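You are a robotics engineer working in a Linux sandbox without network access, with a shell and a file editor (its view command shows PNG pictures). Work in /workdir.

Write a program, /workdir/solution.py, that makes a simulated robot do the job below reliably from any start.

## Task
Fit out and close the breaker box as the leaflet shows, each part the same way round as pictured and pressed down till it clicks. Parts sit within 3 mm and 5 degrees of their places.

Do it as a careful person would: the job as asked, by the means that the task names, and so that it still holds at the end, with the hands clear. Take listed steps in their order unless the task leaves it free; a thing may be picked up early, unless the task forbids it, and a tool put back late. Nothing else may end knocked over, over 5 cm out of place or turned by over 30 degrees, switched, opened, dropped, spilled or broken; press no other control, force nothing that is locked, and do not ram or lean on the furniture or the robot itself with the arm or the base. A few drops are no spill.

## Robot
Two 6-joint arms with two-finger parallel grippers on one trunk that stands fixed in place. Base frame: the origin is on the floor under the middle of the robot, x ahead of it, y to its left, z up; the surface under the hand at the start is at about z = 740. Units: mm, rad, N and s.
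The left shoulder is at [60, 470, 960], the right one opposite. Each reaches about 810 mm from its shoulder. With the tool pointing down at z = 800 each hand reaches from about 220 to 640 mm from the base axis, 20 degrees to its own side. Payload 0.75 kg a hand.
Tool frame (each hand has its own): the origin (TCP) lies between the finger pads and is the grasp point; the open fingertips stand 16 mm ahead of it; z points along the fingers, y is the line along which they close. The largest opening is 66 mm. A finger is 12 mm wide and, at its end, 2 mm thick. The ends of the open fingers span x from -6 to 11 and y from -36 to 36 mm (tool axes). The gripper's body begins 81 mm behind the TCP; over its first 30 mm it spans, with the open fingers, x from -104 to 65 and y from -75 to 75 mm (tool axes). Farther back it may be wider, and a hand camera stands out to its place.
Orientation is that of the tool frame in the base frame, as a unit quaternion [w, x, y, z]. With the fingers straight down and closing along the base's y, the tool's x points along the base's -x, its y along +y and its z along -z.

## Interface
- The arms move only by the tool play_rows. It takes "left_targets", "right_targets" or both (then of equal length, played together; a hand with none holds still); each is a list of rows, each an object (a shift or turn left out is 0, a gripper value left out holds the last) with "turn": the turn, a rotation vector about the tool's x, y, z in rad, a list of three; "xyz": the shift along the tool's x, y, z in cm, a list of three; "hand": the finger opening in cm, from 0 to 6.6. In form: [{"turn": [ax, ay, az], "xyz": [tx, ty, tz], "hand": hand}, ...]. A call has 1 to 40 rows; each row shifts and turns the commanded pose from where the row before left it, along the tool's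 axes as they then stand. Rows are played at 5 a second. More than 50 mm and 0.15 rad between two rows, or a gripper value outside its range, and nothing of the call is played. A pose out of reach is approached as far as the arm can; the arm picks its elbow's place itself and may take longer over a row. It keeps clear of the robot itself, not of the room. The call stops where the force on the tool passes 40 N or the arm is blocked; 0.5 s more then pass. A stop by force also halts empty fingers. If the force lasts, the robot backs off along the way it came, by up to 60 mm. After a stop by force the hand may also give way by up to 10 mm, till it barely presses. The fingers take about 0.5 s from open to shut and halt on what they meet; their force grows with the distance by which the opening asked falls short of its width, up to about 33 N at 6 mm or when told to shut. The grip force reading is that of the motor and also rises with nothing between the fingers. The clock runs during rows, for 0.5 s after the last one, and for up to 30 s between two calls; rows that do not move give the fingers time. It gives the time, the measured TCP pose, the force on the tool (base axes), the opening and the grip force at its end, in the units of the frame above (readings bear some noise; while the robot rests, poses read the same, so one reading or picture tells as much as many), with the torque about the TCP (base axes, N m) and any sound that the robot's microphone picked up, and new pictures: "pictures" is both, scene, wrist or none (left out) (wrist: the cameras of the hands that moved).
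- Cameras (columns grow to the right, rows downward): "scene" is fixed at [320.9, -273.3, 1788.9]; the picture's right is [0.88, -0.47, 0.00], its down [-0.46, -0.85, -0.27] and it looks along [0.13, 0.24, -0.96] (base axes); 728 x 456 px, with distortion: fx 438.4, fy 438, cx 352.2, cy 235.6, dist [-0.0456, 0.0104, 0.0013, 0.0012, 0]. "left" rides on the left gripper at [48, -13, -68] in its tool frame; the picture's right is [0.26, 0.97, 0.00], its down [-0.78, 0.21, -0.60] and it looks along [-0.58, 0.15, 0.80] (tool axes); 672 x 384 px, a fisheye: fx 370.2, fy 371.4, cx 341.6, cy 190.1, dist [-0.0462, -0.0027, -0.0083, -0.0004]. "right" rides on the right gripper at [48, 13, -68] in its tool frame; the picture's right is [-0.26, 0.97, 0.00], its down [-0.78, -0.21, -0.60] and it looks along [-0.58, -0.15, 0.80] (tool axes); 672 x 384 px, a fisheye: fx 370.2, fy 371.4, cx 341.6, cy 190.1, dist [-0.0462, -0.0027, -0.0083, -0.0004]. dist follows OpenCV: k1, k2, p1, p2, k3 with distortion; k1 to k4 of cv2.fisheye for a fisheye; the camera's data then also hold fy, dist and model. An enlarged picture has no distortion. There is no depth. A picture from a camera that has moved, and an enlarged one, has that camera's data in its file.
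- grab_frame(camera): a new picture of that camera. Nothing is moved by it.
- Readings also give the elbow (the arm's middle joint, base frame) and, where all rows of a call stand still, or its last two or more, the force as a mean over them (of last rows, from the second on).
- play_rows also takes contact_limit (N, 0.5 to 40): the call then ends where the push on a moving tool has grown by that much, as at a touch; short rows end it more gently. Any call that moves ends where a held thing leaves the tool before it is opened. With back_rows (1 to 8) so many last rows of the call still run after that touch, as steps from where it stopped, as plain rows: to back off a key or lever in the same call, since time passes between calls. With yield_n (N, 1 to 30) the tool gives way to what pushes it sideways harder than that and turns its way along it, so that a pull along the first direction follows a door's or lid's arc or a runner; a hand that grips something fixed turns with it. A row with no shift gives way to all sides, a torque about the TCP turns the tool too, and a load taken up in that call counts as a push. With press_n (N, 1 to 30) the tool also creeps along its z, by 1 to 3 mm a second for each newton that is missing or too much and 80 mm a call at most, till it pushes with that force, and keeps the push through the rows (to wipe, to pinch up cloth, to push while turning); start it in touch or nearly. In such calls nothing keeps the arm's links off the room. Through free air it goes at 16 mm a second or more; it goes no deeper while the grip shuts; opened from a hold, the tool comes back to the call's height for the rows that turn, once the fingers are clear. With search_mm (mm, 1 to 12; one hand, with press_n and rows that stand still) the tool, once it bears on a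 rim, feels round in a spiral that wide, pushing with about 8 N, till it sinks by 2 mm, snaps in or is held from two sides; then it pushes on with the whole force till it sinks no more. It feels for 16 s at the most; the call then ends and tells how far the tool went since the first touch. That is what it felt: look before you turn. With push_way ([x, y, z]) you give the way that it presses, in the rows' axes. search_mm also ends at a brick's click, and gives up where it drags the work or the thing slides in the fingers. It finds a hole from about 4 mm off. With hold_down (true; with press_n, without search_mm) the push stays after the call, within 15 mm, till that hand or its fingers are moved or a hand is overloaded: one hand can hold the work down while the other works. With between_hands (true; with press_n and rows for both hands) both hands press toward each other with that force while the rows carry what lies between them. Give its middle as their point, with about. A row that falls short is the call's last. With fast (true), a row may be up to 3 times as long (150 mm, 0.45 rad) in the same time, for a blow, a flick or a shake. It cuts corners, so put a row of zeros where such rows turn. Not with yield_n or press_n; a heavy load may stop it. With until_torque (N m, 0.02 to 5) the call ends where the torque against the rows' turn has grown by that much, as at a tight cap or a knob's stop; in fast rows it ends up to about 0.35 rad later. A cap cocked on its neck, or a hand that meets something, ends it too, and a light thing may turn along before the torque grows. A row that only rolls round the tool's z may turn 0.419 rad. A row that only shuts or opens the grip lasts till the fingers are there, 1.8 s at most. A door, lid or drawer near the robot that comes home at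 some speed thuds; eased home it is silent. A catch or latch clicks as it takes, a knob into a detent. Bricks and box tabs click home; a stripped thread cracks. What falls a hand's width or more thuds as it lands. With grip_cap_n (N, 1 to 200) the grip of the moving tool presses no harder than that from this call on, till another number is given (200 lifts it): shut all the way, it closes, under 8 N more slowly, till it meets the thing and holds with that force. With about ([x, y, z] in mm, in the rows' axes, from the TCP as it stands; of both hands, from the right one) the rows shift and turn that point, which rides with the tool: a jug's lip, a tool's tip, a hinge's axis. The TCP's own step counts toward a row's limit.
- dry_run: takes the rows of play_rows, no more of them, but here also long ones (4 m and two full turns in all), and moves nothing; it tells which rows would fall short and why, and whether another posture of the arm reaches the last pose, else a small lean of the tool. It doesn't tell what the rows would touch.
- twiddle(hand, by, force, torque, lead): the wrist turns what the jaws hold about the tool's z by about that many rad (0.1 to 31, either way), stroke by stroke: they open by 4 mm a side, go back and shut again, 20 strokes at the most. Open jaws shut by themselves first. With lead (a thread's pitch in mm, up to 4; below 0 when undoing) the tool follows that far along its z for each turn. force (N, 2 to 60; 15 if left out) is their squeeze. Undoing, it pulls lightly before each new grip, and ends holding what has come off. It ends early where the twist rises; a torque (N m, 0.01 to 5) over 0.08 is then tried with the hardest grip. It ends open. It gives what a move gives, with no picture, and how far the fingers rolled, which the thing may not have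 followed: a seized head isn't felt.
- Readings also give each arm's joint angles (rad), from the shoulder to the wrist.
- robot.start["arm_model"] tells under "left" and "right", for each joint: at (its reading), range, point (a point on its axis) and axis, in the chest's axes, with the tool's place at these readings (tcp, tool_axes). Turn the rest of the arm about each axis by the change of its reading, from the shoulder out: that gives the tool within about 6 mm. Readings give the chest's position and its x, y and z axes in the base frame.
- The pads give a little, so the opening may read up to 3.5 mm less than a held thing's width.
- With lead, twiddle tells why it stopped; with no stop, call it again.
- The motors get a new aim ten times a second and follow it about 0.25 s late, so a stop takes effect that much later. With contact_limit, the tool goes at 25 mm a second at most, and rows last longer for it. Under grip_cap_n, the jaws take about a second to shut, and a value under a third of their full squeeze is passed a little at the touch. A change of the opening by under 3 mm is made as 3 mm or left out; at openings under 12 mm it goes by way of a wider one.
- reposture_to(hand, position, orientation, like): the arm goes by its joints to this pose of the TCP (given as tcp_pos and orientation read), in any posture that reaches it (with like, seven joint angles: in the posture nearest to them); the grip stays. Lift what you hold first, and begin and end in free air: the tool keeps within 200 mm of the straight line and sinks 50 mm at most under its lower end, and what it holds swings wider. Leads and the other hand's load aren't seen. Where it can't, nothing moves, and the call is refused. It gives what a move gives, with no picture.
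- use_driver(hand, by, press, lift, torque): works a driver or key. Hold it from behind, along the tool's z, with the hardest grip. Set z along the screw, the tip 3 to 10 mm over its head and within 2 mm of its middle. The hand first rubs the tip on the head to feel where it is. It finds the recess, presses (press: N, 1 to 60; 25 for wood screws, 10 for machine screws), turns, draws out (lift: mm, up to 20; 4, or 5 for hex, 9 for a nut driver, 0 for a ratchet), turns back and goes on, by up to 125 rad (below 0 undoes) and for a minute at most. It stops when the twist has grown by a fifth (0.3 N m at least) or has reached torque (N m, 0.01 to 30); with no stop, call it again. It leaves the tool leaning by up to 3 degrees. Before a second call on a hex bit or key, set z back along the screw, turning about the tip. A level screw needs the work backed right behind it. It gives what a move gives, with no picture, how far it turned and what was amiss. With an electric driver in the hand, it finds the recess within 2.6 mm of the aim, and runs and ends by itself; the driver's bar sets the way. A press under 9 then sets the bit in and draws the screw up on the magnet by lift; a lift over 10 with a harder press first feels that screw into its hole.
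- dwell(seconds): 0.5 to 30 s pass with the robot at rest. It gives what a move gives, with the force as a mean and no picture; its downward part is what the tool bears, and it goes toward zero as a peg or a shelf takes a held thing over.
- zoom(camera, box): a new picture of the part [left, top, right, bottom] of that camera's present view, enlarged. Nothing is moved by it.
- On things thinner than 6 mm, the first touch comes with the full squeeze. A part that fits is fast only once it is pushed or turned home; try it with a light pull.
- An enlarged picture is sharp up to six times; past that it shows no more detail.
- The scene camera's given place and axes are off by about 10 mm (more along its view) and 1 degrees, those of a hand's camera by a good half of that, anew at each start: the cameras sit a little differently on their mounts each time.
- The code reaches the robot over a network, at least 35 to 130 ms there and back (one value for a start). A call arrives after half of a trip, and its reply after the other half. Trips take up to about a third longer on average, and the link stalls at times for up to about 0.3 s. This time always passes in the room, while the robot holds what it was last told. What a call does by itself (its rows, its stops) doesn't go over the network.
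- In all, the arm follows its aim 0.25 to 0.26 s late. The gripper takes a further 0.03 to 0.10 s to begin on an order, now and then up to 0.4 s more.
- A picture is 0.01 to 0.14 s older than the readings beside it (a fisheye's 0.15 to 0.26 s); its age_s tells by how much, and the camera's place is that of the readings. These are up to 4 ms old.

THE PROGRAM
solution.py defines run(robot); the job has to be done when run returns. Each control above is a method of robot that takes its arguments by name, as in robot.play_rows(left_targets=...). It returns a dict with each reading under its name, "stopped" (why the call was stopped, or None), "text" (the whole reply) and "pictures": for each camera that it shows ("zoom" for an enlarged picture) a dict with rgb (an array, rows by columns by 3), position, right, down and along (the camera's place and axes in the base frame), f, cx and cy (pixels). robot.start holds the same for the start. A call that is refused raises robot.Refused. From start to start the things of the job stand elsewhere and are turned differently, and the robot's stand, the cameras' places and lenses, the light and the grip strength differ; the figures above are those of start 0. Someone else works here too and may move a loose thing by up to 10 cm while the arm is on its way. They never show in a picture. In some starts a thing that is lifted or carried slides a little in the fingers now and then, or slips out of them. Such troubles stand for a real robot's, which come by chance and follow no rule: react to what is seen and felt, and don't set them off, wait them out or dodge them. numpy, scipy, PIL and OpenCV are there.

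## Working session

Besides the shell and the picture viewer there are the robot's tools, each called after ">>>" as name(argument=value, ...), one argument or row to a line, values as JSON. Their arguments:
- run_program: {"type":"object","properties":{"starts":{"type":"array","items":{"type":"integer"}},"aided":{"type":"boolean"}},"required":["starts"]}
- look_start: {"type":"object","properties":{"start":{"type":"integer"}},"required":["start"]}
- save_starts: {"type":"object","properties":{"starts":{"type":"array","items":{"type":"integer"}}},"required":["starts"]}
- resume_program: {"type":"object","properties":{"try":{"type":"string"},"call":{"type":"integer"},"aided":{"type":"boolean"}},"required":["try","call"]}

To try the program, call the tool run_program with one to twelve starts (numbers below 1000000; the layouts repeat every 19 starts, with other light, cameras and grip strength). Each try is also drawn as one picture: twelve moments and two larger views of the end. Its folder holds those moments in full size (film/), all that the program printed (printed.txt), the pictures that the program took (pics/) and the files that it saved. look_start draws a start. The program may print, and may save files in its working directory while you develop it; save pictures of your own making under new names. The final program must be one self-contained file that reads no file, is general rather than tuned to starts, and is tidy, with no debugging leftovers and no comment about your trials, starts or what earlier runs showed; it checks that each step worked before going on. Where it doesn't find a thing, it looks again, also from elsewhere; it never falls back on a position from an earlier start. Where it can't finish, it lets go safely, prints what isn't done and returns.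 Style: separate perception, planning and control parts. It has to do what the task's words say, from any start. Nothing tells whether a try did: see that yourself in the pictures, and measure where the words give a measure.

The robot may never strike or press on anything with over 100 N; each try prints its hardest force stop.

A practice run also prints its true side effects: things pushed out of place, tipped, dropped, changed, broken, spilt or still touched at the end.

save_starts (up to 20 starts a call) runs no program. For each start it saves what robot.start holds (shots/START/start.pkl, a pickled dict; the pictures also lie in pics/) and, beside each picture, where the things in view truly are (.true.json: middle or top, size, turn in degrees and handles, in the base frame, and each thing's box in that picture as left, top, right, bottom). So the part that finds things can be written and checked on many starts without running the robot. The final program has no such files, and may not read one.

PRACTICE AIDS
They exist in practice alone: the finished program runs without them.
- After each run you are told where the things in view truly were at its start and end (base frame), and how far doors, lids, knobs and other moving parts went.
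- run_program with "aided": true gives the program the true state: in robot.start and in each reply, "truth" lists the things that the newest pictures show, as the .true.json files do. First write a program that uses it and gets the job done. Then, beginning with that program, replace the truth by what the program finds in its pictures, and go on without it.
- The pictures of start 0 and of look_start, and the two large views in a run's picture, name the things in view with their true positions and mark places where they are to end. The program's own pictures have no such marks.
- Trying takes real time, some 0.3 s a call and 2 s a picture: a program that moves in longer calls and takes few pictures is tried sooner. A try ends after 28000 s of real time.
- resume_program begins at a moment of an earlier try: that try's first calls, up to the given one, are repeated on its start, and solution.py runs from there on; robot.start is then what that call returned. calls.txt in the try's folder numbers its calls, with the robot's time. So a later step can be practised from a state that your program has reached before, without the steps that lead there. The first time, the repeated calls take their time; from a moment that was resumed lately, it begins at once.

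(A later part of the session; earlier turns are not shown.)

```bash
cd /workdir && cat src/d_vision.py
```

```text
# ======================================================================================
# Perception: fitting models to pictures
# ======================================================================================

# Each material's hue as (log red/green, log blue/green), its scatter in hue and in saturation,
# and the range of its log brightness.
COLOURS = {MAT: (-0.325, -0.02, 0.035, 0.04, 3.3, 5.2), WOOD: (0.155, -0.47, 0.04, 0.06, 3.6, 5.6),
           PINE: (0.02, -0.17, 0.035, 0.04, 4.1, 5.7), WHITE: (-0.05, -0.01, 0.045, 0.04, 4.3, 6.0),
           DARK: (-0.03, -0.01, 0.07, 0.06, 2.0, 4.6), BLUE: (-0.72, 0.42, 0.12, 0.18, 3.2, 5.3),
           GREEN: (-0.88, -0.44, 0.07, 0.22, 3.4, 5.4), ORANGE: (0.6, -0.37, 0.13, 0.1, 3.6, 5.3),
           AMBER: (0.5, -1.05, 0.1, 0.2, 3.6, 5.4), RED: (1.08, -0.17, 0.1, 0.15, 2.8, 4.7),
           YELLOW: (0.09, -1.05, 0.07, 0.18, 3.9, 5.7), BRASS: (0.05, -0.3, 0.09, 0.25, 3.2, 5.6),
           GREY: (-0.05, 0.02, 0.07, 0.06, 2.2, 4.85), SHADE: (-0.05, -0.15, 0.2, 0.2, 2.0, 4.15)}
HUE_STEP, HUE_BINS, SHADE_STEP, SHADE_BINS = 0.02, 160, 0.15, 42
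GLARE = 0  # the code of an overexposed pixel


def colour_table():
    """For each material and each quantised colour: how well they go together (0 to 250)."""
    hues = (np.arange(HUE_BINS) - HUE_BINS // 2) * HUE_STEP
    a, b, shade = np.meshgrid(hues, hues, np.arange(SHADE_BINS) * SHADE_STEP, indexing='ij')
    table = np.full((OTHER + 1, a.size), 125, np.uint8)
    grain = 1.8 * np.exp(-shade)
    for material, (red, blue, across, along, darkest, brightest) in COLOURS.items():
        c, s = unit([red, blue])
        distance = ((((a - red) * c + (b - blue) * s) / np.hypot(along, grain)) ** 2
                    + (((a - red) * s - (b - blue) * c) / np.hypot(across, grain)) ** 2
                    + ((shade - np.clip(shade, darkest, brightest)) / 0.09) ** 2)
        table[material] = (250 / (1 + (distance / 7) ** 2)).ravel()
    table[[WHITE, PINE], GLARE] = 250
    return table


COLOUR_TABLE = colour_table()


def hue_and_shade(rgb):
    log = np.log(rgb.astype(np.float32) + 8)
    return cv2.transform(log, np.float32([[1, -1, 0], [0, -1, 1], [0, 1, 0]]))


def colour_codes(colours):
    hue = np.clip(colours[..., :2] / HUE_STEP + HUE_BINS // 2 + 0.5, 0, HUE_BINS - 1).astype(np.int32)
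    shade = np.clip(colours[..., 2] / SHADE_STEP + 0.5, 0, SHADE_BINS - 1).astype(np.int32)
    return (hue[..., 0] * HUE_BINS + hue[..., 1]) * SHADE_BINS + shade


def colour_cast(colours, guess):
    """A picture's cast and exposure: the shift that makes mat, wood and white look as they should."""
    colours = colours[::8, ::8].reshape(-1, 3)
    if guess is None:
        def fit(cast):
            return np.log(COLOUR_TABLE[[[MAT], [WOOD], [WHITE]], colour_codes(colours - cast)].mean(1)
                          + 5).sum() - 4 * np.dot(cast, cast)
        shifts = np.arange(-0.24, 0.25, 0.03)
        guess = np.array(max(itertools.product(shifts, shifts, [0]), key=fit))
    mat = colours[np.linalg.norm((colours - guess)[:, :2] - COLOURS[MAT][:2], axis=1) < 0.08]
    if len(mat) < 0.05 * len(colours):
        return guess
    return np.r_[np.median(mat[:, :2], axis=0) - COLOURS[MAT][:2], np.percentile(mat[:, 2], 70) - 4.86]


class Frame:
    """A pose relative to a parent frame (None: the board), with the solids that it carries."""

    def __init__(self, local, parent=None, solids=()):
        self.local, self.parent, self.solids = local, parent, list(solids)

    @property
    def world(self):
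        return self.local if self.parent is None else self.parent.world @ self.local

    def chain(self):
        return [self] + (self.parent.chain() if self.parent else [])

    def attach(self, parent):
        self.local = self.world if parent is None else inv(parent.world) @ self.world
        self.parent = parent


class Camera(Frame):
    tint = None


def camera_pose(picture):
    axes = np.stack([picture['right'], picture['down'], picture['along']], axis=1)
    return pose(picture['position'], Rotation.from_matrix(axes).as_matrix())


def sample(image, pixels):
    flat = pixels.reshape(len(pixels), -1, 2).astype(np.float32)
    values = cv2.remap(image, flat, None, cv2.INTER_LINEAR, borderMode=cv2.BORDER_REPLICATE)
    return values.reshape(pixels.shape[:-1] + image.shape[2:])


class Outline:
    """Points on the visible edges of some bodies in one view."""

    def __init__(self, view, bodies, **columns):
        self.view, self.bodies, self.columns = view, bodies, columns
        self.__dict__.update(columns)

    def __len__(self):
        return len(self.owner)

    def only(self, keep):
        return Outline(self.view, self.bodies, **{k: v[keep] for k, v in self.columns.items()})

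    def in_camera(self):
        to_camera = inv(self.view.camera.world)
        poses = np.array([to_camera @ b.world for b in self.bodies])[self.owner]
        return np.einsum('nij,nj->ni', poses[:, :3, :3], self.point) + poses[:, :3, 3]

    def sway(self, frame):
        """For each point 1, -1 or 0: it moves in the picture with, against or not with the frame."""
        carried = np.array([frame in b.chain() for b in self.bodies], int)
        return carried[self.owner] - (frame in self.view.camera.chain())

    def jacobian(self, frames):
        """Motion of the points across their edges (pixels) for steps of the frames."""
        p = self.in_camera()
        slope = np.c_[self.normal, -(self.normal * p[:, :2]).sum(1) / p[:, 2]] * (self.view.f / p[:, 2:])
        blocks = []
        for frame in frames:
            to_frame = inv(frame.world) @ self.view.camera.world
            s = slope @ to_frame[:3, :3].T
            blocks.append(np.c_[s, np.cross(apply(to_frame, p), s)] * self.sway(frame)[:, None])
        return np.hstack(blocks)


class View:
    """An undistorted picture, the frame of the camera that took it, and bodies that are not in it."""

    def __init__(self, picture, camera, unseen=()):
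        self.camera, self.rgb, self.unseen = camera, picture['rgb'], unseen
        self.f, self.centre = picture['f'], np.array([picture['cx'], picture['cy']])
        self.size = np.array(self.rgb.shape[1::-1])
        smooth = cv2.GaussianBlur(self.rgb.astype(np.float32), (0, 0), 0.8)
        log, colours = np.log(smooth + 20), hue_and_shade(smooth)
        self.gradient = [cv2.Sobel(log, -1, dx, 1 - dx, scale=1 / 8) for dx in (1, 0)]
        tint = colour_cast(colours, camera.tint)
        camera.tint = tint if camera.tint is None else 0.7 * camera.tint + 0.3 * tint
        colours -= np.float32(np.r_[tint[:2], (tint[2] + camera.tint[2]) / 2])
        self.codes = colour_codes(colours)
        self.codes[cv2.inRange(smooth, (238, 238, 215), (256,) * 3) > 0] = GLARE

    def likeness(self, materials, pixels):
        """How well the colours at the pixels go with the materials."""
        u, v = (np.clip(pixels[..., i] + 0.5, 0, self.size[i] - 1).astype(int) for i in (0, 1))
        return COLOUR_TABLE[materials, self.codes[v, u]] * np.float32(1 / 250)

    def pixels(self, in_camera):
        return self.centre + self.f * in_camera[..., :2] / np.maximum(in_camera[..., 2:], 1)

    def project(self, points):
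        return self.pixels(apply(inv(self.camera.world), points))

    def rays(self, pixels):
        return np.concatenate([(pixels - self.centre) / self.f, np.ones_like(pixels[..., :1])], -1)

    def on_plane(self, pixels, height):
        camera = self.camera.world
        rays = self.rays(np.asarray(pixels, float)) @ camera[:3, :3].T
        return camera[:3, 3] + rays * (height - camera[2, 3]) / rays[..., 2:]

    def shows(self, pixels, margin=0):
        return ((pixels >= margin) & (pixels <= self.size - 1 - margin)).all(-1)

    def placed(self, bodies):
        """The solids that reach into the picture, in the camera's frame."""
        to_camera, result = inv(self.camera.world), []
        for index, body in enumerate(bodies):
            a = to_camera @ body.world
            for solid in () if body in self.unseen else body.solids:
                vertices = apply(a, solid.vertices)
                pixels = self.pixels(vertices)
                low, high = pixels.min(0), pixels.max(0)
                if vertices[:, 2].max() > 5 and (high > 0).all() and (low < self.size).all():
                    normals = solid.planes[:, :3] @ a[:3, :3].T
                    result.append((index, solid, vertices, normals,
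                                   solid.planes[:, 3] - normals @ a[:3, 3], low, high))
        return result

    def cast(self, placed, pixels):
        """For each pixel: the nearest solid's index (-1: none), its depth and its normal."""
        rays, u, v = np.float32(self.rays(pixels)), pixels[:, 0], pixels[:, 1]
        hit, depth, facing = np.full(len(u), -1), np.full(len(u), 1e5), np.zeros((len(u), 3))
        for k, (_, _, _, normals, heights, low, high) in enumerate(placed):
            near = np.flatnonzero((u >= low[0]) & (u <= high[0]) & (v >= low[1]) & (v <= high[1]))
            if not len(near):
                continue
            slope = rays[near] @ np.float32(normals.T)
            t = np.float32(-heights) / np.where(slope == 0, 1e-12, slope)
            entering = np.where(slope < 0, t, -1e9)
            first, last = entering.max(1), np.where(slope < 0, 1e9, t).min(1)
            good = (first < last) & (first > 0) & (first < depth[near])
            near = near[good]
            hit[near], depth[near], facing[near] = k, first[good], normals[entering[good].argmax(1)]
        return hit, depth, facing

    def outline(self, bodies, traced, spacing=6):
        """Points along those edges of the traced bodies that show between unlike surfaces."""
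        placed = self.placed(bodies)
        ends, local, source = [np.zeros((0, 2, 3))], [np.zeros((0, 2, 3))], [np.zeros(0, int)]
        for k, (index, solid, vertices, _, heights, _, _) in enumerate(placed):
            if bodies[index] in traced:
                edges = solid.edges[(heights[solid.edges[:, 2:]] > 0).any(1), :2]
                ends.append(vertices[edges])
                local.append(solid.vertices[edges])
                source.append(np.full(len(edges), k))
        ends, local, source = map(np.concatenate, (ends, local, source))
        along = ends[:, 1] - ends[:, 0]
        middle = ends.mean(1)
        extent = np.linalg.norm(np.cross(along, middle), axis=1) / (middle ** 2).sum(1) * self.f
        counts = np.minimum(np.round(extent / spacing), 150).astype(int)
        edge = np.repeat(np.arange(len(ends)), counts)
        share = ((np.arange(len(edge)) - (np.cumsum(counts) - counts)[edge] + 0.5) / counts[edge])[:, None]
        points = ends[edge, 0] + share * along[edge]
        keep = (points[:, 2] > 20) & self.shows(self.pixels(points), 4)
        edge, share, points = edge[keep], share[keep], points[keep]
        pixels = self.pixels(points)
        normal = unit(np.cross(points, along[edge])[:, :2])
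        hit, depth, facing = (a.reshape(3, len(edge), *a.shape[1:]) for a in self.cast(
            placed, np.concatenate([pixels - 0.7 * normal, pixels + 0.7 * normal, pixels])))
        visible = (depth[2] > points[:, 2] - 0.3) & (hit[:2] == source[edge]).any(0)
        hit, depth = hit[:2], depth[:2]
        materials = np.array([p[1].material for p in placed] + [OTHER])[hit]
        unlike = ((materials[0] != materials[1]) | ((facing[0] * facing[1]).sum(1) < 0.6)
                  | (np.ptp(depth, axis=0) > 2 + 8 * points[:, 2] / self.f))
        owner = np.array([p[0] for p in placed] + [0], int)[source[edge]]
        return Outline(self, bodies, owner=owner, edge=edge, normal=normal, sides=materials.T,
                       solid=np.array([p[1] for p in placed] + [None])[source[edge]],
                       point=local[edge, 0] * (1 - share) + local[edge, 1] * share).only(visible & unlike)

    def strength(self, outline, pixels):
        """How much the picture looks like the outline's edges (0 to 1), and the bare contrast."""
        gu, gv = (sample(g, pixels) for g in self.gradient)
        nu, nv = (outline.normal[:, i, None, None] for i in (0, 1))
        across, along = gu * nu + gv * nv, gu * nv - gv * nu
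        contrast = np.sqrt(np.maximum((across ** 2).sum(-1) - 3 * (along ** 2).sum(-1), 0))
        result = contrast / (contrast + np.where(outline.sides[:, :1] == outline.sides[:, 1:], 0.04, 0.08))
        for side, away in enumerate((-2.5, 2.5)):
            like = self.likeness(outline.sides[:, side, None], pixels + away * outline.normal[:, None])
            result *= 0.35 + 0.65 * maximum_filter1d(like, 3)
        return result, contrast

    def match(self, outline, reach):
        """Offset (pixels) from each point to the likeliest edge across it, and a weight."""
        offsets = np.arange(-reach - 1, reach + 1.1, 0.5 if reach < 5 else 1.0)
        pixels = self.pixels(outline.in_camera())[:, None] + offsets[:, None] * outline.normal[:, None]
        raw = np.stack(self.strength(outline, pixels), -1)
        total, count = raw.copy(), np.ones((len(raw), 1, 1))
        for lag in (1, 2):
            same = (outline.edge[lag:] == outline.edge[:-lag])[:, None, None]
            total[lag:] += same * raw[:-lag]
            total[:-lag] += same * raw[lag:]
            count[lag:] += same
            count[:-lag] += same
        score, contrast = np.moveaxis(total / count, -1, 0)
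        left, mid, right = contrast[:, :-2], contrast[:, 1:-1], contrast[:, 2:]
        peaks = score[:, 1:-1] * (mid >= left) * (mid > right)
        best = (peaks * np.exp(-0.7 * (offsets[1:-1] / reach) ** 2)).argmax(1)
        a, b, c, weight = (s[np.arange(len(best)), best] for s in (left, mid, right, peaks))
        fine = np.clip(0.5 * (a - c) / np.minimum(a - 2 * b + c, -1e-6), -0.5, 0.5)
        return offsets[best + 1] + fine * (offsets[1] - offsets[0]), weight

    def grid(self, step, low=(0, 0), high=(1e4, 1e4)):
        """Pixels (row, column, 2) at even steps within a box."""
        low, high = np.maximum(low, 0), np.minimum(high, self.size - 1)
        return np.stack(np.meshgrid(*[np.arange(a, b, step) for a, b in zip(low, high)]), -1).astype(float)


def align(view, bodies, frame, covariance, rounds=7, tries=1500):
    """Moves a frame that carries the view's camera till the colours roughly fit the bodies."""
    rng = np.random.default_rng(0)
    placed, grid = view.placed(bodies), view.grid(4)
    pixels = grid[::2, ::2].reshape(-1, 2)
    hit, depth, _ = view.cast(placed, pixels)
    materials = np.array([OTHER if frame in bodies[p[0]].chain() else p[1].material
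                          for p in placed] + [OTHER])[hit]
    present = [m for m in np.unique(materials) if m not in (OTHER, BRASS, DARK, GREY)]
    if not present:
        return
    chosen = [rng.permutation(np.flatnonzero(materials == m)) for m in present]
    chosen = np.concatenate([c[:int(3 * np.sqrt(len(c)))] for c in chosen])
    layer = np.searchsorted(present, materials[chosen])
    mount = inv(frame.world) @ view.camera.world
    points = apply(mount, view.rays(pixels[chosen]) * depth[chosen, None])
    maps = [view.likeness(m, grid) for m in present]
    mean, scatter, stiffness = np.zeros(6), covariance * 1.5, np.linalg.inv(covariance)
    for _ in range(rounds):
        steps = rng.multivariate_normal(mean, scatter, tries)
        moved = (points - steps[:, None, :3]) @ Rotation.from_rotvec(steps[:, 3:]).as_matrix()
        at = view.pixels(apply(inv(mount), moved)) / 4
        blur = np.clip(0.15 * np.median(at.std(0)), 0.6, 5)
        stack = np.array([cv2.GaussianBlur(m, (0, 0), blur) for m in maps])
        u, v = (np.clip(at[..., i] + 0.5, 0, stack.shape[2 - i] - 1).astype(int) for i in (0, 1))
        score = stack[layer, v, u].mean(1) - 0.001 * ((steps @ stiffness) * steps).sum(1)
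        best = steps[np.argsort(-score)[:tries // 50]]
        mean, scatter = best[:10].mean(0), np.cov(best.T) + 0.08 * scatter
    frame.local = nudged(frame.local, mean)


def refine(views, bodies, traced, priors, reaches=(8, 5, 3, 2), spacing=6):
    """Moves the frames in priors {frame: (mean, covariance)} till the edges fit the views.

    Returns the information matrix that the pictures give about these frames.
    """
    frames = list(priors)
    stiffness = block_diag(*[np.linalg.inv(priors[f][1]) for f in frames])
    information = np.zeros_like(stiffness)
    for stage, reach in enumerate(reaches):
        if stage % 2 == 0:
            outlines = [o for o in (v.outline(bodies, traced, spacing) for v in views) if len(o)]
        if not outlines:
            break
        jacobian = np.vstack([o.jacobian(frames) for o in outlines])
        offset, weight = np.hstack([o.view.match(o, reach) for o in outlines])
        weight = weight * np.hstack([np.bincount(o.edge)[o.edge] ** -0.4 for o in outlines])
        pull = np.hstack([difference(f.local, priors[f][0]) for f in frames])
        step = np.zeros(len(pull))
        for width in reach * np.array([1, 0.6, 0.4, 0.3]):
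            w = weight / (1 + ((offset - jacobian @ step) / width) ** 2) ** 2 / max(width, 0.8) ** 2
            information = jacobian.T @ (w[:, None] * jacobian)
            step = np.linalg.solve(information + stiffness, jacobian.T @ (w * offset) + stiffness @ pull)
        for frame, part in zip(frames, step.reshape(-1, 6)):
            frame.local = nudged(frame.local, part)
    return information


def agreement(views, bodies, traced, spacing=6):
    """Mean edge strength along the traced bodies' outlines, and the number of points on them."""
    scores = [np.zeros(0)]
    for view in views:
        outline = view.outline(bodies, traced, spacing)
        if len(outline):
            offset, weight = view.match(outline, 2)
            scores.append(weight * np.exp(-(offset / 1.5) ** 2))
    scores = np.concatenate(scores)
    return scores.sum() / (len(scores) + 3), len(scores)
```

```bash
cd /workdir && cat src/f_scene.py
```

```text
# ======================================================================================
# Perception: the whole scene
# ======================================================================================

class Scene:
    """What lies where, as far as the cameras have shown it."""

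    AREA = np.array([[-230, -540], [310, 500]])       # what the scene camera is asked to show
    WORKSPACE = np.array([[-230, -540], [310, 452]])  # beyond this the hands keep high, whatever it shows

    def __init__(self, robot):
        self.robot, self.lens = robot, robot.start['pictures']['scene']
        self.board = Frame(pose(), None, board_solids())
        self.base = Part(BASE, NEST)
        self.parts, self.arms, self.phantoms = [self.base], [], []
        self.camera = Camera(shifted(camera_pose(self.lens), [-520, 0, -748]), Frame(pose()))
        self.fixtures = Relief([self.board]).heights

    @property
    def robot_pose(self):
        return self.camera.world @ inv(camera_pose(self.lens))

    def loose(self, shape=None):
        return [p for p in self.parts if p.parent is None and (p.shape is shape if shape else p is not self.base)]

    def fitted(self):
        return [p for p in self.parts if p.parent is self.base]

    def part_in(self, place):
        return next((p for p in self.fitted() if np.linalg.norm(p.local[:3, 3] - place) < 5), None)

    def bodies(self, without=None):
        things = [p for p in self.parts if without not in p.chain()]
        return [self.board] + things + [f for arm in self.arms for f in arm.fingers + arm.links]

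    def relief(self, without=None):
        hands = {arm.hand for arm in self.arms} | {without}
        return Relief([p for p in self.parts if hands.isdisjoint(p.chain())], self.fixtures)

    def zoom(self, low, high):
        """A picture from the scene camera of a block of space; None if that lies outside its view."""
        lens, size = self.lens, np.array(self.lens['rgb'].shape[1::-1])
        points = apply(inv(self.camera.world), list(itertools.product(*zip(low, high))))
        matrix = np.array([[lens['f'], 0, lens['cx']], [0, lens.get('fy', lens['f']), lens['cy']], [0, 0, 1]])
        pixels = cv2.projectPoints(points, 0 * X, 0 * X, matrix, np.array(lens.get('dist', np.zeros(5))))[0][:, 0]
        first, last = np.clip([pixels.min(0), pixels.max(0)], 0, size)
        if (last - first).min() < 8:
            return None
        extent = np.maximum(last - first, size / 6)
        first = np.clip((first + last - extent) / 2, 0, size - extent)
        return self.robot.zoom(camera='scene', box=[int(v) for v in (*first, *(first + extent))])['pictures']['zoom']

    def find_board(self):
        """Works out the scene camera's pose over the board."""
        origin, bodies = self.camera.parent, self.bodies()
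        view = View(self.zoom((-260, -480, 0), (260, 480, 0)), self.camera)
        align(view, bodies, origin, spread((60, 60, 15), (1, 1, 2)))
        align(view, bodies, origin, spread(15, 1), 4)
        views = [View(self.zoom((-170, y - 150, 0), (170, y + 150, 0)), self.camera) for y in (-280, 0, 280)]
        refine(views, bodies, bodies, {origin: (origin.local, spread(15, 1.5))}, (12, 8, 8, 5, 3, 2, 2))
        return agreement(views, bodies, [self.board])[0]

    def find_base(self):
        """Looks from above whether the base has slid, and where to."""
        base, bodies, rng = self.base, self.bodies(), np.random.default_rng(0)
        view = View(self.zoom(base.middle - (130, 170, 0), base.middle + (130, 170, 0)), self.camera)
        traced, before = [base] + self.fitted(), base.local
        results = [(0.2, before)]
        top = next((p for p in traced if p.shape is COVER), base)
        evidence, seeds = Evidence(view, self.bodies(base)), before[None]
        for size in (1, 0.4, 0.15, 0.06):
            steps = rng.normal(size=(1000, 3)) * (30, 30, 8 * DEG) * size
            poses = np.repeat(seeds, 1000 // len(seeds), 0) @ pose(steps * (X + Y), Rotation.from_rotvec(steps * Z).as_matrix())
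            seeds = poses[np.argsort(-evidence.score(top.shape, poses @ inv(before) @ top.world, 1.5))[:10]]
        for base.local, tilt in ((before, 0.2), (seeds[0], 1)):
            leeway = base.leeway((4, 4, 1.5 * tilt), (tilt, tilt, 2))
            refine([view], bodies, traced, {base: (base.local, leeway)}, (12, 8, 8, 5, 3, 2))
            results.append((agreement([view], bodies, traced)[0] / (1 + tilt / 10), base.local))
        base.local = max(results, key=lambda r: r[0])[1]
        trace('  base?', *[r[0] for r in results[1:]], (base.local - before)[:3, 3], base, view)
        shift, turn = apart(before, base.local)
        if shift < 1.8 and turn < 1.2 * DEG:
            base.local = before

    def mosaic(self):
        """The table from the scene camera as if that looked straight down, a millimetre to a pixel."""
        (x0, y0), (x1, y1) = self.AREA
        x, y, height = self.camera.world[:3, 3]
        camera = Camera(pose([x, y, height], np.array([Y, X, -Z]).T))
        camera.tint = self.camera.tint
        rgb = np.zeros((x1 - x0, y1 - y0, 3), np.uint8)
        for rows, columns in itertools.product(np.array_split(np.arange(x0, x1), 2), np.array_split(np.arange(y0, y1), 4)):
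            tile = self.zoom((rows[0], columns[0], 0), (rows[-1], columns[-1], 0))
            if tile is not None:
                points = apply(inv(self.camera.world), rows[:, None, None] * X + columns[:, None] * Y)
                pixels = tile['f'] * points[..., :2] / points[..., 2:] + (tile['cx'], tile['cy'])
                rgb[np.ix_(rows - x0, columns - y0)] = sample(tile['rgb'], pixels)
        return View({'rgb': rgb, 'f': height, 'cx': y - y0, 'cy': x - x0}, camera)

    def missing(self, shape):
        return sum(s is shape for s, _ in LEAFLET) + (shape is BASE) - sum(p.shape is shape for p in self.parts)

    def discover(self, view):
        """Looks in a view for the parts that are not accounted for."""
        for shape in 2 * LARGEST_FIRST:
            for material in dict.fromkeys((shape.mark, shape.material)):
                if self.missing(shape):
                    self.parts += self.look_for(shape, material, view, self.missing(shape))

    def discover_best(self, views):
        """The same in several views.  A shadow may pass for a part, so only the best finds count."""
        known, finds = len(self.parts), []
        for view in views:
            self.discover(view)
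            trace('  search', view, *[(p, p.fit) for p in self.parts[known:]])
            finds += self.parts[known:]
            del self.parts[known:]
        for part in sorted(finds, key=lambda p: -p.fit):
            if self.missing(part.shape) and not part.rivals(self.parts[known:]):
                self.parts.append(part)

    def look_for(self, shape, material, view, count):
        heights, evidence, finds = self.relief().without_ridges(), Evidence(view, self.bodies(), 2), []
        ambiguous = any(self.missing(other) for other in LARGEST_FIRST if other is not shape and other.radius == shape.radius)
        guesses = [guess_poses(shape, material, evidence, heights, pixel)
                   for pixel in evidence.leads(shape, material, count + 3)] + guess_stands(shape, evidence)
        for score, seeds in sorted(guesses, key=lambda guess: -guess[0]):
            trace('lead', shape.name, seeds[0][:3, 3].round(), score)
            if score < 0.4 or sum(p.fit > 0.12 + 0.2 * score for p in finds) >= count:
                break
            part = Part(shape, seeds[0])
            part.close_up = self.zoom(part.middle - shape.radius, part.middle + shape.radius * (X + Y))
            views = [View(part.close_up, self.camera)] if part.close_up else []
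            views += [view] if view.camera.parent or not views else []
            fit, mark = locate(part, views, self.bodies(), heights, seeds)
            fit *= near_board(part.middle) * (mark > 0.3 or not ambiguous)
            fit *= 0.5 if apply(part.world, shape.corners)[:, 2].min() > 30 and abs(part.middle[1]) > 130 else 1
            misled = sum(np.linalg.norm(part.middle - at) < 20 for at in self.phantoms)
            part.local, part.fit = max(part.local @ shape.twins, key=lambda placed: placed[2, 2]), fit / 2 ** misled
            if fit > 0.17 and misled < 2 and all(part.fit > p.fit for p in part.rivals(finds)):
                finds = [p for p in finds if p not in part.rivals(finds)] + [part]
        return sorted(finds, key=lambda p: -p.fit)[:count]

    def strays(self, view):
        """The lying parts that a view does not show where they were."""
        bodies = self.bodies()
        evidence, result = Evidence(view, bodies, 2), []
        for part in self.loose():
            cells = cv2.erode(np.uint8(evidence.owners == bodies.index(part)), disc(0.8)) > 0
            cells &= cv2.dilate(np.uint8(evidence.materials == OTHER), disc(6)) == 0
            wrong = (evidence.explained[cells] < 0.15).sum() / (cells.sum() + 6)
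            trace('    stray?', part.shape.name, cells.sum(), wrong) if wrong > 0.2 else 0
            if wrong > (0.25 if part.shape is COVER else 0.45):
                result.append(part)
        return result

    def overview(self):
        return View(self.zoom((-200, -440, 0), (220, 420, 0)), self.camera)

    def confirm(self, part):
        """Fits a lying part to a new close-up.  Returns whether it may be there: one that is hidden may."""
        part.close_up = self.zoom(part.middle - part.shape.radius, part.middle + part.shape.radius * (X + Y))
        if part.close_up:
            view = View(part.close_up, self.camera)
            if Evidence(view, self.bodies(part)).support(part)[0] > 0.45:
                return self.relocate(part, [view])
        part.close_up = None
        return True

    def dismiss(self, part):
        """Forgets a part that is not there, or no longer, and notes the place so as not to be misled again."""
        self.parts.remove(part)
        self.phantoms.append(part.middle)

    def relocate(self, part, views):
        before, others = part.local, self.bodies(part)
        fit = locate(part, views, others, self.relief(part).without_ridges(), np.array([before] * 5))[0]
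        found = fit > 0.13 and agreement(views[:1], others + [part], [part], 4)[0] > 0.2
        part.local = part.shape.nearest(part.local, before) if found else before
        return found

    def survey(self, doubtful=()):
        """Finds the parts that are missing or have moved; the doubtful ones get a close look."""
        view = self.mosaic()
        for part in [p for p in self.loose() if p in doubtful] + [p for p in self.strays(view) if p not in doubtful]:
            if not self.confirm(part):
                self.parts.remove(part)
        self.discover(view)
        self.map_surroundings(view)
        trace('survey', view, *self.loose())
        return view  # DEV

    def map_surroundings(self, view):
        """Marks as tall whatever stands beside the board, all beyond the workspace, and the robot's stand."""
        evidence, places = Evidence(view, self.bodies(), 2), Relief.places()
        foreign = evidence.explained < 0.2
        foreign &= np.maximum(view.likeness(YELLOW, evidence.grid), view.likeness(PINE, evidence.grid)) <= view.likeness(
            WHITE, evidence.grid) + 0.1
        x, y = np.moveaxis(view.on_plane(evidence.grid, 0)[..., :2], -1, 0)
        foreign &= (x > -190) & ((x > 175) | (abs(y) > 425))
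        _, labels, stats, _ = cv2.connectedComponentsWithStats(cv2.morphologyEx(np.uint8(foreign), cv2.MORPH_OPEN, disc(2)))
        foreign = np.uint8((labels > 0) & (stats[labels, cv2.CC_STAT_AREA] > 400))
        foreign = sample(cv2.morphologyEx(foreign, cv2.MORPH_CLOSE, disc(10)), (places - self.AREA[0])[..., ::-1] / 2) > 0
        x = places[..., 0]
        foreign |= (x > -200) & ((places < self.WORKSPACE[0]) | (places > self.WORKSPACE[1])).any(-1)
        heights = np.where(foreign, 80 + 1.8 * np.maximum(x - 200, 0), -8)
        stand = apply(self.robot_pose, [210, 0, 845])
        heights[x < stand[0]] = stand[2]
        self.fixtures = Relief([self.board], np.float32(heights)).heights


def find_fingers(arm, view):
    """Tells the arm's model how its camera sits on its mount, if the outlines of both fingers can be fitted."""
    model, results = arm.model, []
    offsets = sorted(itertools.product((0, -1, 1), (0, -1, 1), range(-3, 4)), key=np.linalg.norm)
    for start in [model.mount] + list(model.nominal[1] @ pose(np.multiply(offsets, (7, 7, 9)))):
        arm.camera.local = start
        information = refine([view], arm.fingers, arm.fingers, {arm.camera: (start, spread((7, 7, 12), 0.7))},
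                             (40, 30, 20, 12, 8, 5, 3, 2) if results else (5, 3, 2, 2))
        results.append((min(agreement([view], arm.fingers, [f])[0] for f in arm.fingers), arm.camera.local, information))
        if results[-1][0] > 0.33:
            break
    fit, mount, information = max(results, key=lambda r: r[0])
    trace('fingers', arm.name, fit, len(results), difference(model.nominal[1], mount)[:3])
    if fit > 0.24:
        model.add_mount(mount, information)
    arm.place_frames()


def glance(scene, arm, base_doubt=1):
    """A view from the hand's camera, by which the arm's model and the base's pose are corrected."""
    picture = scene.robot.zoom(camera=arm.name, box=[75, 0, 615, 200])['pictures']['zoom']
    view, model, base = View(picture, arm.camera, arm.links), arm.model, scene.base
    if len(model.mounts) < 3 and not arm.load:
        find_fingers(arm, view)
    bodies, doubt = scene.bodies(), model.doubt(arm.q)
    traced = [scene.board, base] + [p for p in scene.fitted() if p.shape.material == WHITE]
    priors = {arm.hand: (arm.tool, 2 * doubt),
              base: (base.local, base_doubt ** 2 * base.leeway((0.8, 0.8, 0.15), (0.1, 0.15, 0.4)))}
    if np.trace(doubt[:3, :3]) + 150 ** 2 * np.trace(doubt[3:, 3:]) > 5 ** 2:
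        align(view, bodies, arm.hand, doubt)
    information = refine([view], bodies, traced, priors, (12 * base_doubt, 12, 8, 5, 3, 2))
    fit, count = agreement([view], bodies, traced)
    trace('glance', arm.name, fit, count, (arm.tool - priors[arm.hand][0])[:3, 3], 'base', base.local[:3, 3], rotvec(base.local) / DEG)
    if fit > 0.2 and count > 40:
        shared = information[:6, 6:] @ np.linalg.solve(information[6:, 6:] + np.linalg.inv(priors[base][1]), information[6:, :6])
        model.add_sighting(arm.q, arm.tool, information[:6, :6] - shared)
        arm.correction = (arm.q, difference(model.forward(arm.q), arm.camera.world @ inv(model.mount)))
    else:
        base.local = priors[base][0]
    arm.place_frames()
    return view


def check_way_round(scene, part, view):
    """Turns the busbar, whose sides look much alike, end for end if the views so far speak for that."""
    bodies, fits = scene.bodies(), []
    ways = part.local @ BUSBAR_WAYS
    for way in ways:
        fits.append(0)
        for start in way @ pose(np.outer((-1.6, 0, 1.6), X)):
            part.local = start
            refine([view], bodies, [part], {part: (start, part.leeway((1.5, 1.5, 1), 3))}, (12, 8, 5, 3, 2), 4)
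            fits[-1] = max(fits[-1], agreement([view], bodies, [part], 4)[0])
    margin = part.margin + fits[0] - fits[1]
    trace('  way round', *fits, margin)
    part.local, part.margin = ways[int(margin < 0)], abs(margin)
    if margin < 0:
        part.gripped = part.local


def refit_held(scene, part, view):
    """Finds how a part sits between the fingers, where it can swing and slide, downward above all."""
    others, shape, hand, results = scene.bodies(part), part.shape, part.parent.world, []
    evidence, rng = Evidence(view, others, 5), np.random.default_rng(0)
    seeds = sunk = pose(np.outer((0, -10, -20, -30), hand[2, :3])) @ part.gripped
    for size in (1, 0.5, 0.25, 0.12):
        steps = rng.normal(size=(800 // len(seeds), len(seeds), 3)) * (6, 22 * DEG, 6) * size
        swings = Rotation.from_rotvec((steps * Y).reshape(-1, 3)).as_matrix().reshape(*steps.shape, 3)
        poses = (pose(TIP + steps * (X + Z), swings) @ pose(-TIP) @ seeds).reshape(-1, 4, 4)
        seeds = poses[np.argsort(-evidence.score(shape, hand @ poses, 1.5))[:10]]
    for start, play in [(part.gripped, 0.6), (seeds[0], 1.5)] + [(placed, 3) for placed in sunk]:
        carry, part.local = adjoint(inv(start) @ pose(TIP)), start
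        leeway = carry @ spread((play, 0.4, play), (1, 2 + play, 1)) @ carry.T
        refine([view], others + [part], [part], {part: (start, leeway)}, (12, 8, 5, 3, 2) if play < 2 else (24, 16, 8, 5, 3, 2))
        slide = hand[:3, :3] @ (apply(start, shape.middle) - apply(part.gripped, shape.middle))
        oddness = np.linalg.norm(slide / (25, 25, 25 if slide[2] > 0 else 70)) + apart(start, part.gripped)[1]
        if not results or within_solids(apply_all(inv(part.local)[None], TIP[None]), shape.solids, 4).any():
            results.append((agreement([view], others + [part], [part])[0] / (1 + oddness), part.local))
    trace('  held', *[r[0] for r in results], '|', *[apart(part.gripped, r[1])[0] for r in results])
    (fit, part.local), (best_fit, best) = results[0], max(results, key=lambda r: r[0])
    if best_fit > 1.25 * fit + 0.03:
        part.local = part.gripped = best
```

```bash
cd /workdir && cat src/i_skills.py
```

```text
# ======================================================================================
# Control: handling things
# ======================================================================================

class Hands:
    """The skills of the two arms, of which one works at a time while the other rests."""

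    def __init__(self, scene):
        self.scene, self.arms = scene, scene.arms

    def look(self, arm, base_doubt=1):
        arm.send([arm.aim])
        view = glance(self.scene, arm, base_doubt)
        if arm.load:
            if arm.opening < 3:
                raise Setback(f'the {arm.load.shape.name} slipped out')
            refit_held(self.scene, arm.load, view)
            if arm.load.shape is BUSBAR:
                check_way_round(self.scene, arm.load, view)
            trace('  carrying', arm.load, view)
        return view

    def travel(self, arm, goal, opening=None, lowest=30):
        up, down = Room(self.scene.relief()).route(arm, goal, arm.opening if opening is None else opening, lowest)
        if opening is not None and len(up) > 1:
            arm.swing(up[1:])
        arm.swing((up[1:] if opening is None else []) + down[:1] + down, opening)
        with contextlib.suppress(arm.robot.Refused):
            arm.sync()
        trace('travel', arm.name, arm.miss(goal, TIP), 'reach', arm.model.solve(goal)[1])

    def rest(self, working=None):
        for arm in self.arms:
            if arm is not working and not arm.at_rest:
                self.travel(arm, arm.model.forward(arm.home), lowest=150)

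    def hover(self, arm, tool, opening=None, least=0):
        """Brings the hand to a safe height over a pose, and returns that height."""
        self.rest(arm)
        height = max(least, Room(self.scene.relief()).headroom(tool, arm.opening if opening is None else opening, arm.load))
        goal = within_reach(arm, shifted(tool, height * Z), LONGEST_REACH + 4)
        shift, turn = apart(arm.tool, goal)
        if shift < 20 and turn < 12 * DEG:
            arm.glide(goal, opening=opening)
        else:
            self.travel(arm, goal, opening, 150 if arm.at_rest else 30)
        return height

    def look_round(self, arm, sights):
        """Views from the hand's camera; a sight is the fingertips' place, bearing, lean and roll, as for the left arm."""
        self.rest(arm)
        for point, bearing, lean, roll in sights:
            tool = leaning_tool(np.multiply(point, (1, arm.side, 1)), bearing * arm.side, lean, roll * arm.side)
            arm.swing([arm.joints_for(within_reach(arm, tool, 570))])
            yield self.look(arm)

    def calibrate(self, arm):
        """Shows the board to the hand's camera from several sides."""
        sights = [((-20, 60, 190), -30, 0, 0), ((0, 20, 130), -45, 25, 60), ((0, 60, 120), -45, 20, -70),
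                  ((-40, 250, 150), 0, 0, 0), ((-40, 120, 170), -20, 15, 30), ((0, 150, 150), -30, 25, -30)]
        if not any(len(arm.model.sightings) >= 4 for _ in self.look_round(arm, 2 * sights)):
            raise Setback(f"the {arm.name} hand's camera does not find the board")

    def search_for(self, shape):
        """Looks over the table with the hands' cameras for a part that the scene camera does not show."""
        sights = [((x, y, 210), 0, 0, 0) for x, y in ((80, 340), (80, 170), (60, 20), (-130, 60), (-130, 300))]
        self.scene.discover_best(view for arm in self.arms for view in self.look_round(arm, sights))
        if self.scene.missing(shape):  # It is nowhere else, so the places in doubt get another chance.
            self.scene.phantoms = []

    def close_on(self, arm, tool, width):
        """Goes down to a grasp from above it and shuts the fingers."""
        arm.settle(shifted(tool, arm.miss(tool, TIP)[2] * Z), TIP, (1.5, 1.5, 5), 5)
        arm.glide(shifted(tool, 7 * Z), 5)
        arm.lower(tool, TIP, 0)
        if arm.miss(tool, TIP)[2] < 5:
            arm.settle(tool, TIP, (1.3, 1.3, 1.5), 5)
        trace('at grasp', arm.miss(tool, TIP), arm.force)
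        if np.linalg.norm(arm.miss(tool, TIP)) > 4.5:
            raise Setback('the fingers were held up')
        opening, reached = arm.opening, arm.tool
        arm.grip(0)
        trace('gripped', width, arm.opening, arm.miss(tool, TIP))
        if not -3.5 < arm.opening - width < 2:
            failure = Empty if arm.opening < 1 else Setback
            arm.grip(opening)
            raise failure('the fingers did not take hold as planned')
        return reached

    def approach(self, part, transfer):
        """Goes to a lying part and looks at it from there.  Returns the hold to take it with."""
        scene, hold = self.scene, transfer.take(part.world)
        for _ in range(4):
            if np.isinf(hold.cost):
                break
            arm, tool = hold.arm, part.world @ hold.grasp
            self.hover(arm, tool, transfer.room.opening(tool, hold.width), 30)
            view = self.look(arm)
            hands = [frame for a in self.arms for frame in a.fingers + a.links]
            if not (part.close_up and scene.relocate(part, [view, View(part.close_up, scene.camera, hands)])
                    or scene.relocate(part, [view])):
                trace('  absent', part, view)
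                scene.dismiss(part)
                raise Setback(f'the {part.shape.name} is not where it was')
            part.local = part.shape.nearest(part.local, tool @ inv(hold.grasp))
            if part.shape is BUSBAR:
                check_way_round(scene, part, view)
            hold = transfer.take(part.world, hold)
            trace('  lying', part, view, hold.arm.name, hold.width, hold.cost)
            shift, turn = apart(tool, part.world @ hold.grasp)
            if hold.arm is arm and shift < 15 and turn < 25 * DEG and np.isfinite(hold.cost):
                return hold
        part.missed.append(hold.grasp)
        raise Setback(f'there is no hold on the {part.shape.name}')

    def pick(self, part, transfer):
        """Lifts a part.  Returns the hold as it has turned out."""
        arm, grasp, width, cost = self.approach(part, transfer)
        tool = part.world @ grasp
        opening = transfer.room.opening(tool, width)
        if abs(opening - arm.opening) > 3 or apart(arm.tool, tool)[1] > 4 * DEG:
            self.hover(arm, tool, opening)
        part.missed.append(grasp)
        try:
            reached = self.close_on(arm, tool, width)
        except Empty:
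            self.scene.dismiss(part)
            raise
        slack = difference(tool @ pose(TIP), reached @ pose(TIP)) * (1, 0, 1, 0, 1, 0)
        part.parent, part.local = arm.hand, pose(TIP) @ inv(nudged(grasp @ pose(TIP), slack))
        arm.load, part.close_up, part.gripped, part.missed = part, None, part.local, []
        self.lift(arm, part)
        before = part.local  # DEV
        self.look(arm)
        trace('  shift in hand', difference(inv(before) @ pose(TIP), inv(part.local) @ pose(TIP)) / np.r_[1, 1, 1, DEG, DEG, DEG])
        shift, turn = apart(grasp @ pose(TIP), inv(part.local) @ pose(TIP))
        return Hold(arm, grasp if shift < 3 and turn < 5 * DEG else inv(part.local), width, cost)

    def lift(self, arm, part):
        """Raises what the fingers have taken; a part that proves fast in the base is left there."""
        start = arm.tool
        seats = [pose(place) for shape, place in LEAFLET if shape is part.shape
                 and np.linalg.norm(apply(self.scene.base.local, place + shape.middle) - part.middle) < 6]
        for height in (15, 30) if seats else (30,):
            arm.glide(shifted(start, height * Z), 6)
            trace('  lifted', height, arm.miss(start, TIP))
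            if seats and arm.miss(start, TIP)[2] < height - (5 if part.shape.radius < 40 else 9):
                arm.glide(start, 4)
                part.parent, part.local, part.fast = self.scene.base, seats[0], True
                self.let_go(arm, part)
                raise Setback(f'the {part.shape.name} is fast in its seat')

    def let_go(self, arm, part):
        """Opens the fingers round a part and lifts them clear."""
        arm.grip(Room(self.scene.relief(part)).opening(arm.tool, arm.opening + 1))
        if part.parent is arm.hand:
            part.attach(None)
        arm.load = None
        try:
            self.withdraw(arm)
        except Stopped:  # The robot may take the parting for a slip.
            self.withdraw(arm)

    def withdraw(self, arm):
        height = Room(self.scene.relief()).headroom(arm.tool, arm.opening, arm.load)
        arm.glide(within_reach(arm, shifted(arm.tool, height * Z), LONGEST_REACH + 4), 8)

    def give_up(self, arm):
        """Lowers any load onto what is beneath it, lets go and takes the hand clear."""
        if arm.load:
            drop = Room(self.scene.relief()).gap_below(arm.tool, arm.opening, arm.load)
            with contextlib.suppress(Stopped):
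                arm.glide(shifted(arm.tool, -max(drop, 0) * Z), 4)
            arm.load.attach(None)
        arm.load = None
        arm.grip(arm.opening + 12)
        self.withdraw(arm)

    def put_away(self, arm):
        """Puts down what a hand still holds, opens it and takes it clear."""
        part = arm.load
        if part and arm.opening < 3:
            self.scene.parts.remove(part)
            part = arm.load = None
        arm.relax()
        if not part:
            arm.grip(max(arm.opening + 4, 14))
        self.withdraw(arm)
        if part:
            self.look(arm)
            hold = Hold(arm, inv(part.local), arm.opening + 1, 0)
            self.set_down(arm, Room(self.scene.relief()).nearest_place(part, hold))

    def line_up(self, arm, place, offset, within):
        """Holds the load at an offset from a place (a frame), as seen by the hand's camera."""
        for _ in range(3):
            goal = shifted(place.world, offset) @ inv(arm.load.local)
            arm.settle(goal, arm.load.local[:3, 3], np.maximum(within, (2, 2, 3)), 4)
            self.look(arm)
            before, goal = goal, shifted(place.world, offset) @ inv(arm.load.local)
            shift, turn = apart(before, goal)
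            if shift < 3 or turn > 60 * DEG:
                break
        if turn > 60 * DEG or not np.isfinite(posture_costs(arm, place.world @ inv(arm.load.local), 0.3)):
            raise Setback(f'the {arm.load.shape.name} has turned in the fingers')
        arm.settle(goal, arm.load.local[:3, 3], within, 8)
        trace('lined up', arm.miss(goal, arm.load.local[:3, 3]))

    def set_down(self, arm, place):
        part = arm.load
        height = self.hover(arm, place @ inv(part.local))
        self.line_up(arm, Frame(place), height * Z, (0.6, 0.6, 3) if part.shape is BUSBAR else (2, 2, 4))
        goal, point = place @ inv(part.local), apply(part.local, part.shape.middle)
        if part.shape is BUSBAR:
            arm.work_in(goal, point)
        else:
            arm.lower(goal, point, 1.5)
        arm.relax()
        self.let_go(arm, part)
        part.local = shifted(place, (part.middle - apply(place, part.shape.middle)) * (1, 1, 0))

    def seems_seated(self, arm, seat):
        self.look(arm)
        middle = pose(arm.load.shape.middle)
        error = difference(seat.world @ middle, arm.load.world @ middle)
        trace('  seated?', error / np.r_[1, 1, 1, DEG, DEG, DEG])
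        return (abs(error) < (1.3, 1.8, 3, 6 * DEG, 4 * DEG, 4 * DEG)).all()

    def check_base(self, arm):
        """Looks where the base is, which slides easily when a part rubs on it."""
        self.scene.find_base()
        self.look(arm, 2)

    def push_in(self, arm, seat, gap, in_row, clicks):
        """Lowers the load a gap off a seat, slides it up to that and presses.  Returns whether it went in."""
        part = arm.load
        goal, point = seat.world @ inv(part.local), part.local[:3, 3]
        circled = arm.work_in(shifted(goal, gap), point)
        if arm.miss(goal, point)[2] > 4:
            return False
        if arm.clicks == clicks and in_row and (circled or gap.any()):
            if circled:  # A part stays where it clicks, and the busbar needs a row without gaps.
                self.check_base(arm)
                goal, point = seat.world @ inv(part.local), part.local[:3, 3]
                trace('  re-aimed', arm.miss(goal, point), rotvec(goal @ inv(arm.tool)) / DEG)
            arm.slide(goal, point)
        arm.press(goal, point, FIRST_PUSHES.get(part.shape, 30) + 4 * min(part.refusals, 2), clicks)
        if arm.clicks <= clicks and arm.miss(goal, point)[2] < -arm.DEEPEST:
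            raise Setback(f'the {part.shape.name} gave way in the fingers')
        return True

    def insert(self, arm, seat):
        """Presses the load into its seat (a frame in the base) and lets go.  Returns False, still holding it, if it cannot."""
        part, shape, clicks, pops = arm.load, arm.load.shape, arm.clicks, len(arm.pops)
        lead = np.array(LEAD_INS.get(shape, MODULE_LEAD_IN))
        aside = lead * (1, 1, 0)
        height = self.hover(arm, shifted(seat.world, aside) @ inv(part.local))
        if height > lead[2] + 10 and aside.any() or height > lead[2] + 20:
            self.line_up(arm, seat, aside + height * Z, (1.5, 1.5, 5))
        biases = PLATE_BIASES if shape is PLATE else ROW_BIASES if aside.any() else BIASES
        # Nothing guides the first plate down: it is lowered a little off its neighbour and then slid up to it.
        gap = -2 * Y * (shape is PLATE and all(p.shape is not PLATE for p in self.scene.fitted()))
        for bias in np.roll(biases, -part.tries, 0):
            part.tries += 1
            arm.glide(shifted(seat.world, lead + 3 * Z) @ inv(part.local), 8)
            self.line_up(arm, seat, lead[2] * Z + 0.25 * aside + bias + gap / 2, (0.8, 0.8, 2.5))
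            went_in = self.push_in(arm, Frame(shifted(seat.local, bias), seat.parent), gap, aside.any(), clicks)
            refused = arm.clicks == clicks and len(arm.pops) == pops
            part.refusals += went_in and refused
            stubborn = part.refusals > 2 and shape is not PLATE
            if not refused or went_in and (shape is COVER or stubborn and self.seems_seated(arm, seat)):
                part.parent, part.local = seat.parent, seat.local
                self.let_go(arm, part)
                return True
            arm.relax()
            arm.glide(shifted(arm.tool, (lead[2] + 3 - (part.world - seat.world)[2, 3]) * Z), 5)
            self.check_base(arm)
            if went_in and shape is ENTRY or shape is PLATE:  # A plate may have rolled in the fingers unseen.
                break
        return False

    def press_home(self, part, spot):
        """Presses on a spot of a seated part with the fingertips, where they can get at it."""
        arm, tool, _, cost = plan_touch(self.scene, apply(part.world, spot))
        if np.isfinite(cost):
            height, clicks = self.hover(arm, tool, 0), arm.clicks
            self.look(arm)
            arm.settle(shifted(tool, height * Z), TIP, (1, 1, 4), 6)
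            arm.lower(tool, TIP, 7)
            arm.press(tool, TIP, 33, clicks)
            self.withdraw(arm)

    def nudge(self, transfer):
        """Pushes a part a little way with the fingertips, to where it is easier to take."""
        arm, tool, stroke = plan_nudge(self.scene, transfer)
        height = self.hover(arm, tool, 0)
        self.look(arm)
        arm.settle(shifted(tool, height * Z), TIP, (2, 2, 5), 4)
        arm.glide(shifted(tool, 7 * Z), 5)
        arm.lower(tool, TIP, 0)
        arm.glide(shifted(tool, stroke), 3)
        arm.glide(shifted(tool, stroke - 8 * unit(stroke)), 4)
        self.withdraw(arm)

    def drag_base(self, station):
        """Takes the base by its front and slides it to a station; the front is raised over the nest's rim."""
        scene, base = self.scene, self.scene.base
        handle = next((p for p in scene.parts if p.shape is COVER and p.parent is base), base)
        arm, grasp, width, cost = plan_base_hold(scene, handle, station)
        if np.isinf(cost):
            raise Setback('there is no hold on the base')
        self.hover(arm, handle.world @ grasp, width + 14, 40)
        self.look(arm)
        self.close_on(arm, handle.world @ grasp, width)
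        grasp = inv(base.local) @ handle.world @ grasp
        grasp = shifted(grasp, arm.miss(base.local @ grasp, TIP) * (0, 1, 1))
        outward = base.local[0, 3] - station[0, 3]
        goal = shifted(station, -X if 1.5 < outward < 10 else 1.5 * X)
        way = [tipped(base.local, 7), tipped(goal, 7)] if outward > 10 else [tipped(goal, 5 if outward < -10 else 2)]
        try:
            arm.haul(np.array(way + [goal]) @ grasp)
        finally:
            base.local = shifted(station, arm.miss(station @ grasp, TIP) * X)
        arm.relax()
        arm.grip(width + 12)
        arm.glide(within_reach(arm, shifted(arm.tool, 60 * Z)), 8)
        view = self.look(arm, 3)
        trace('  dragged', base, view)
```

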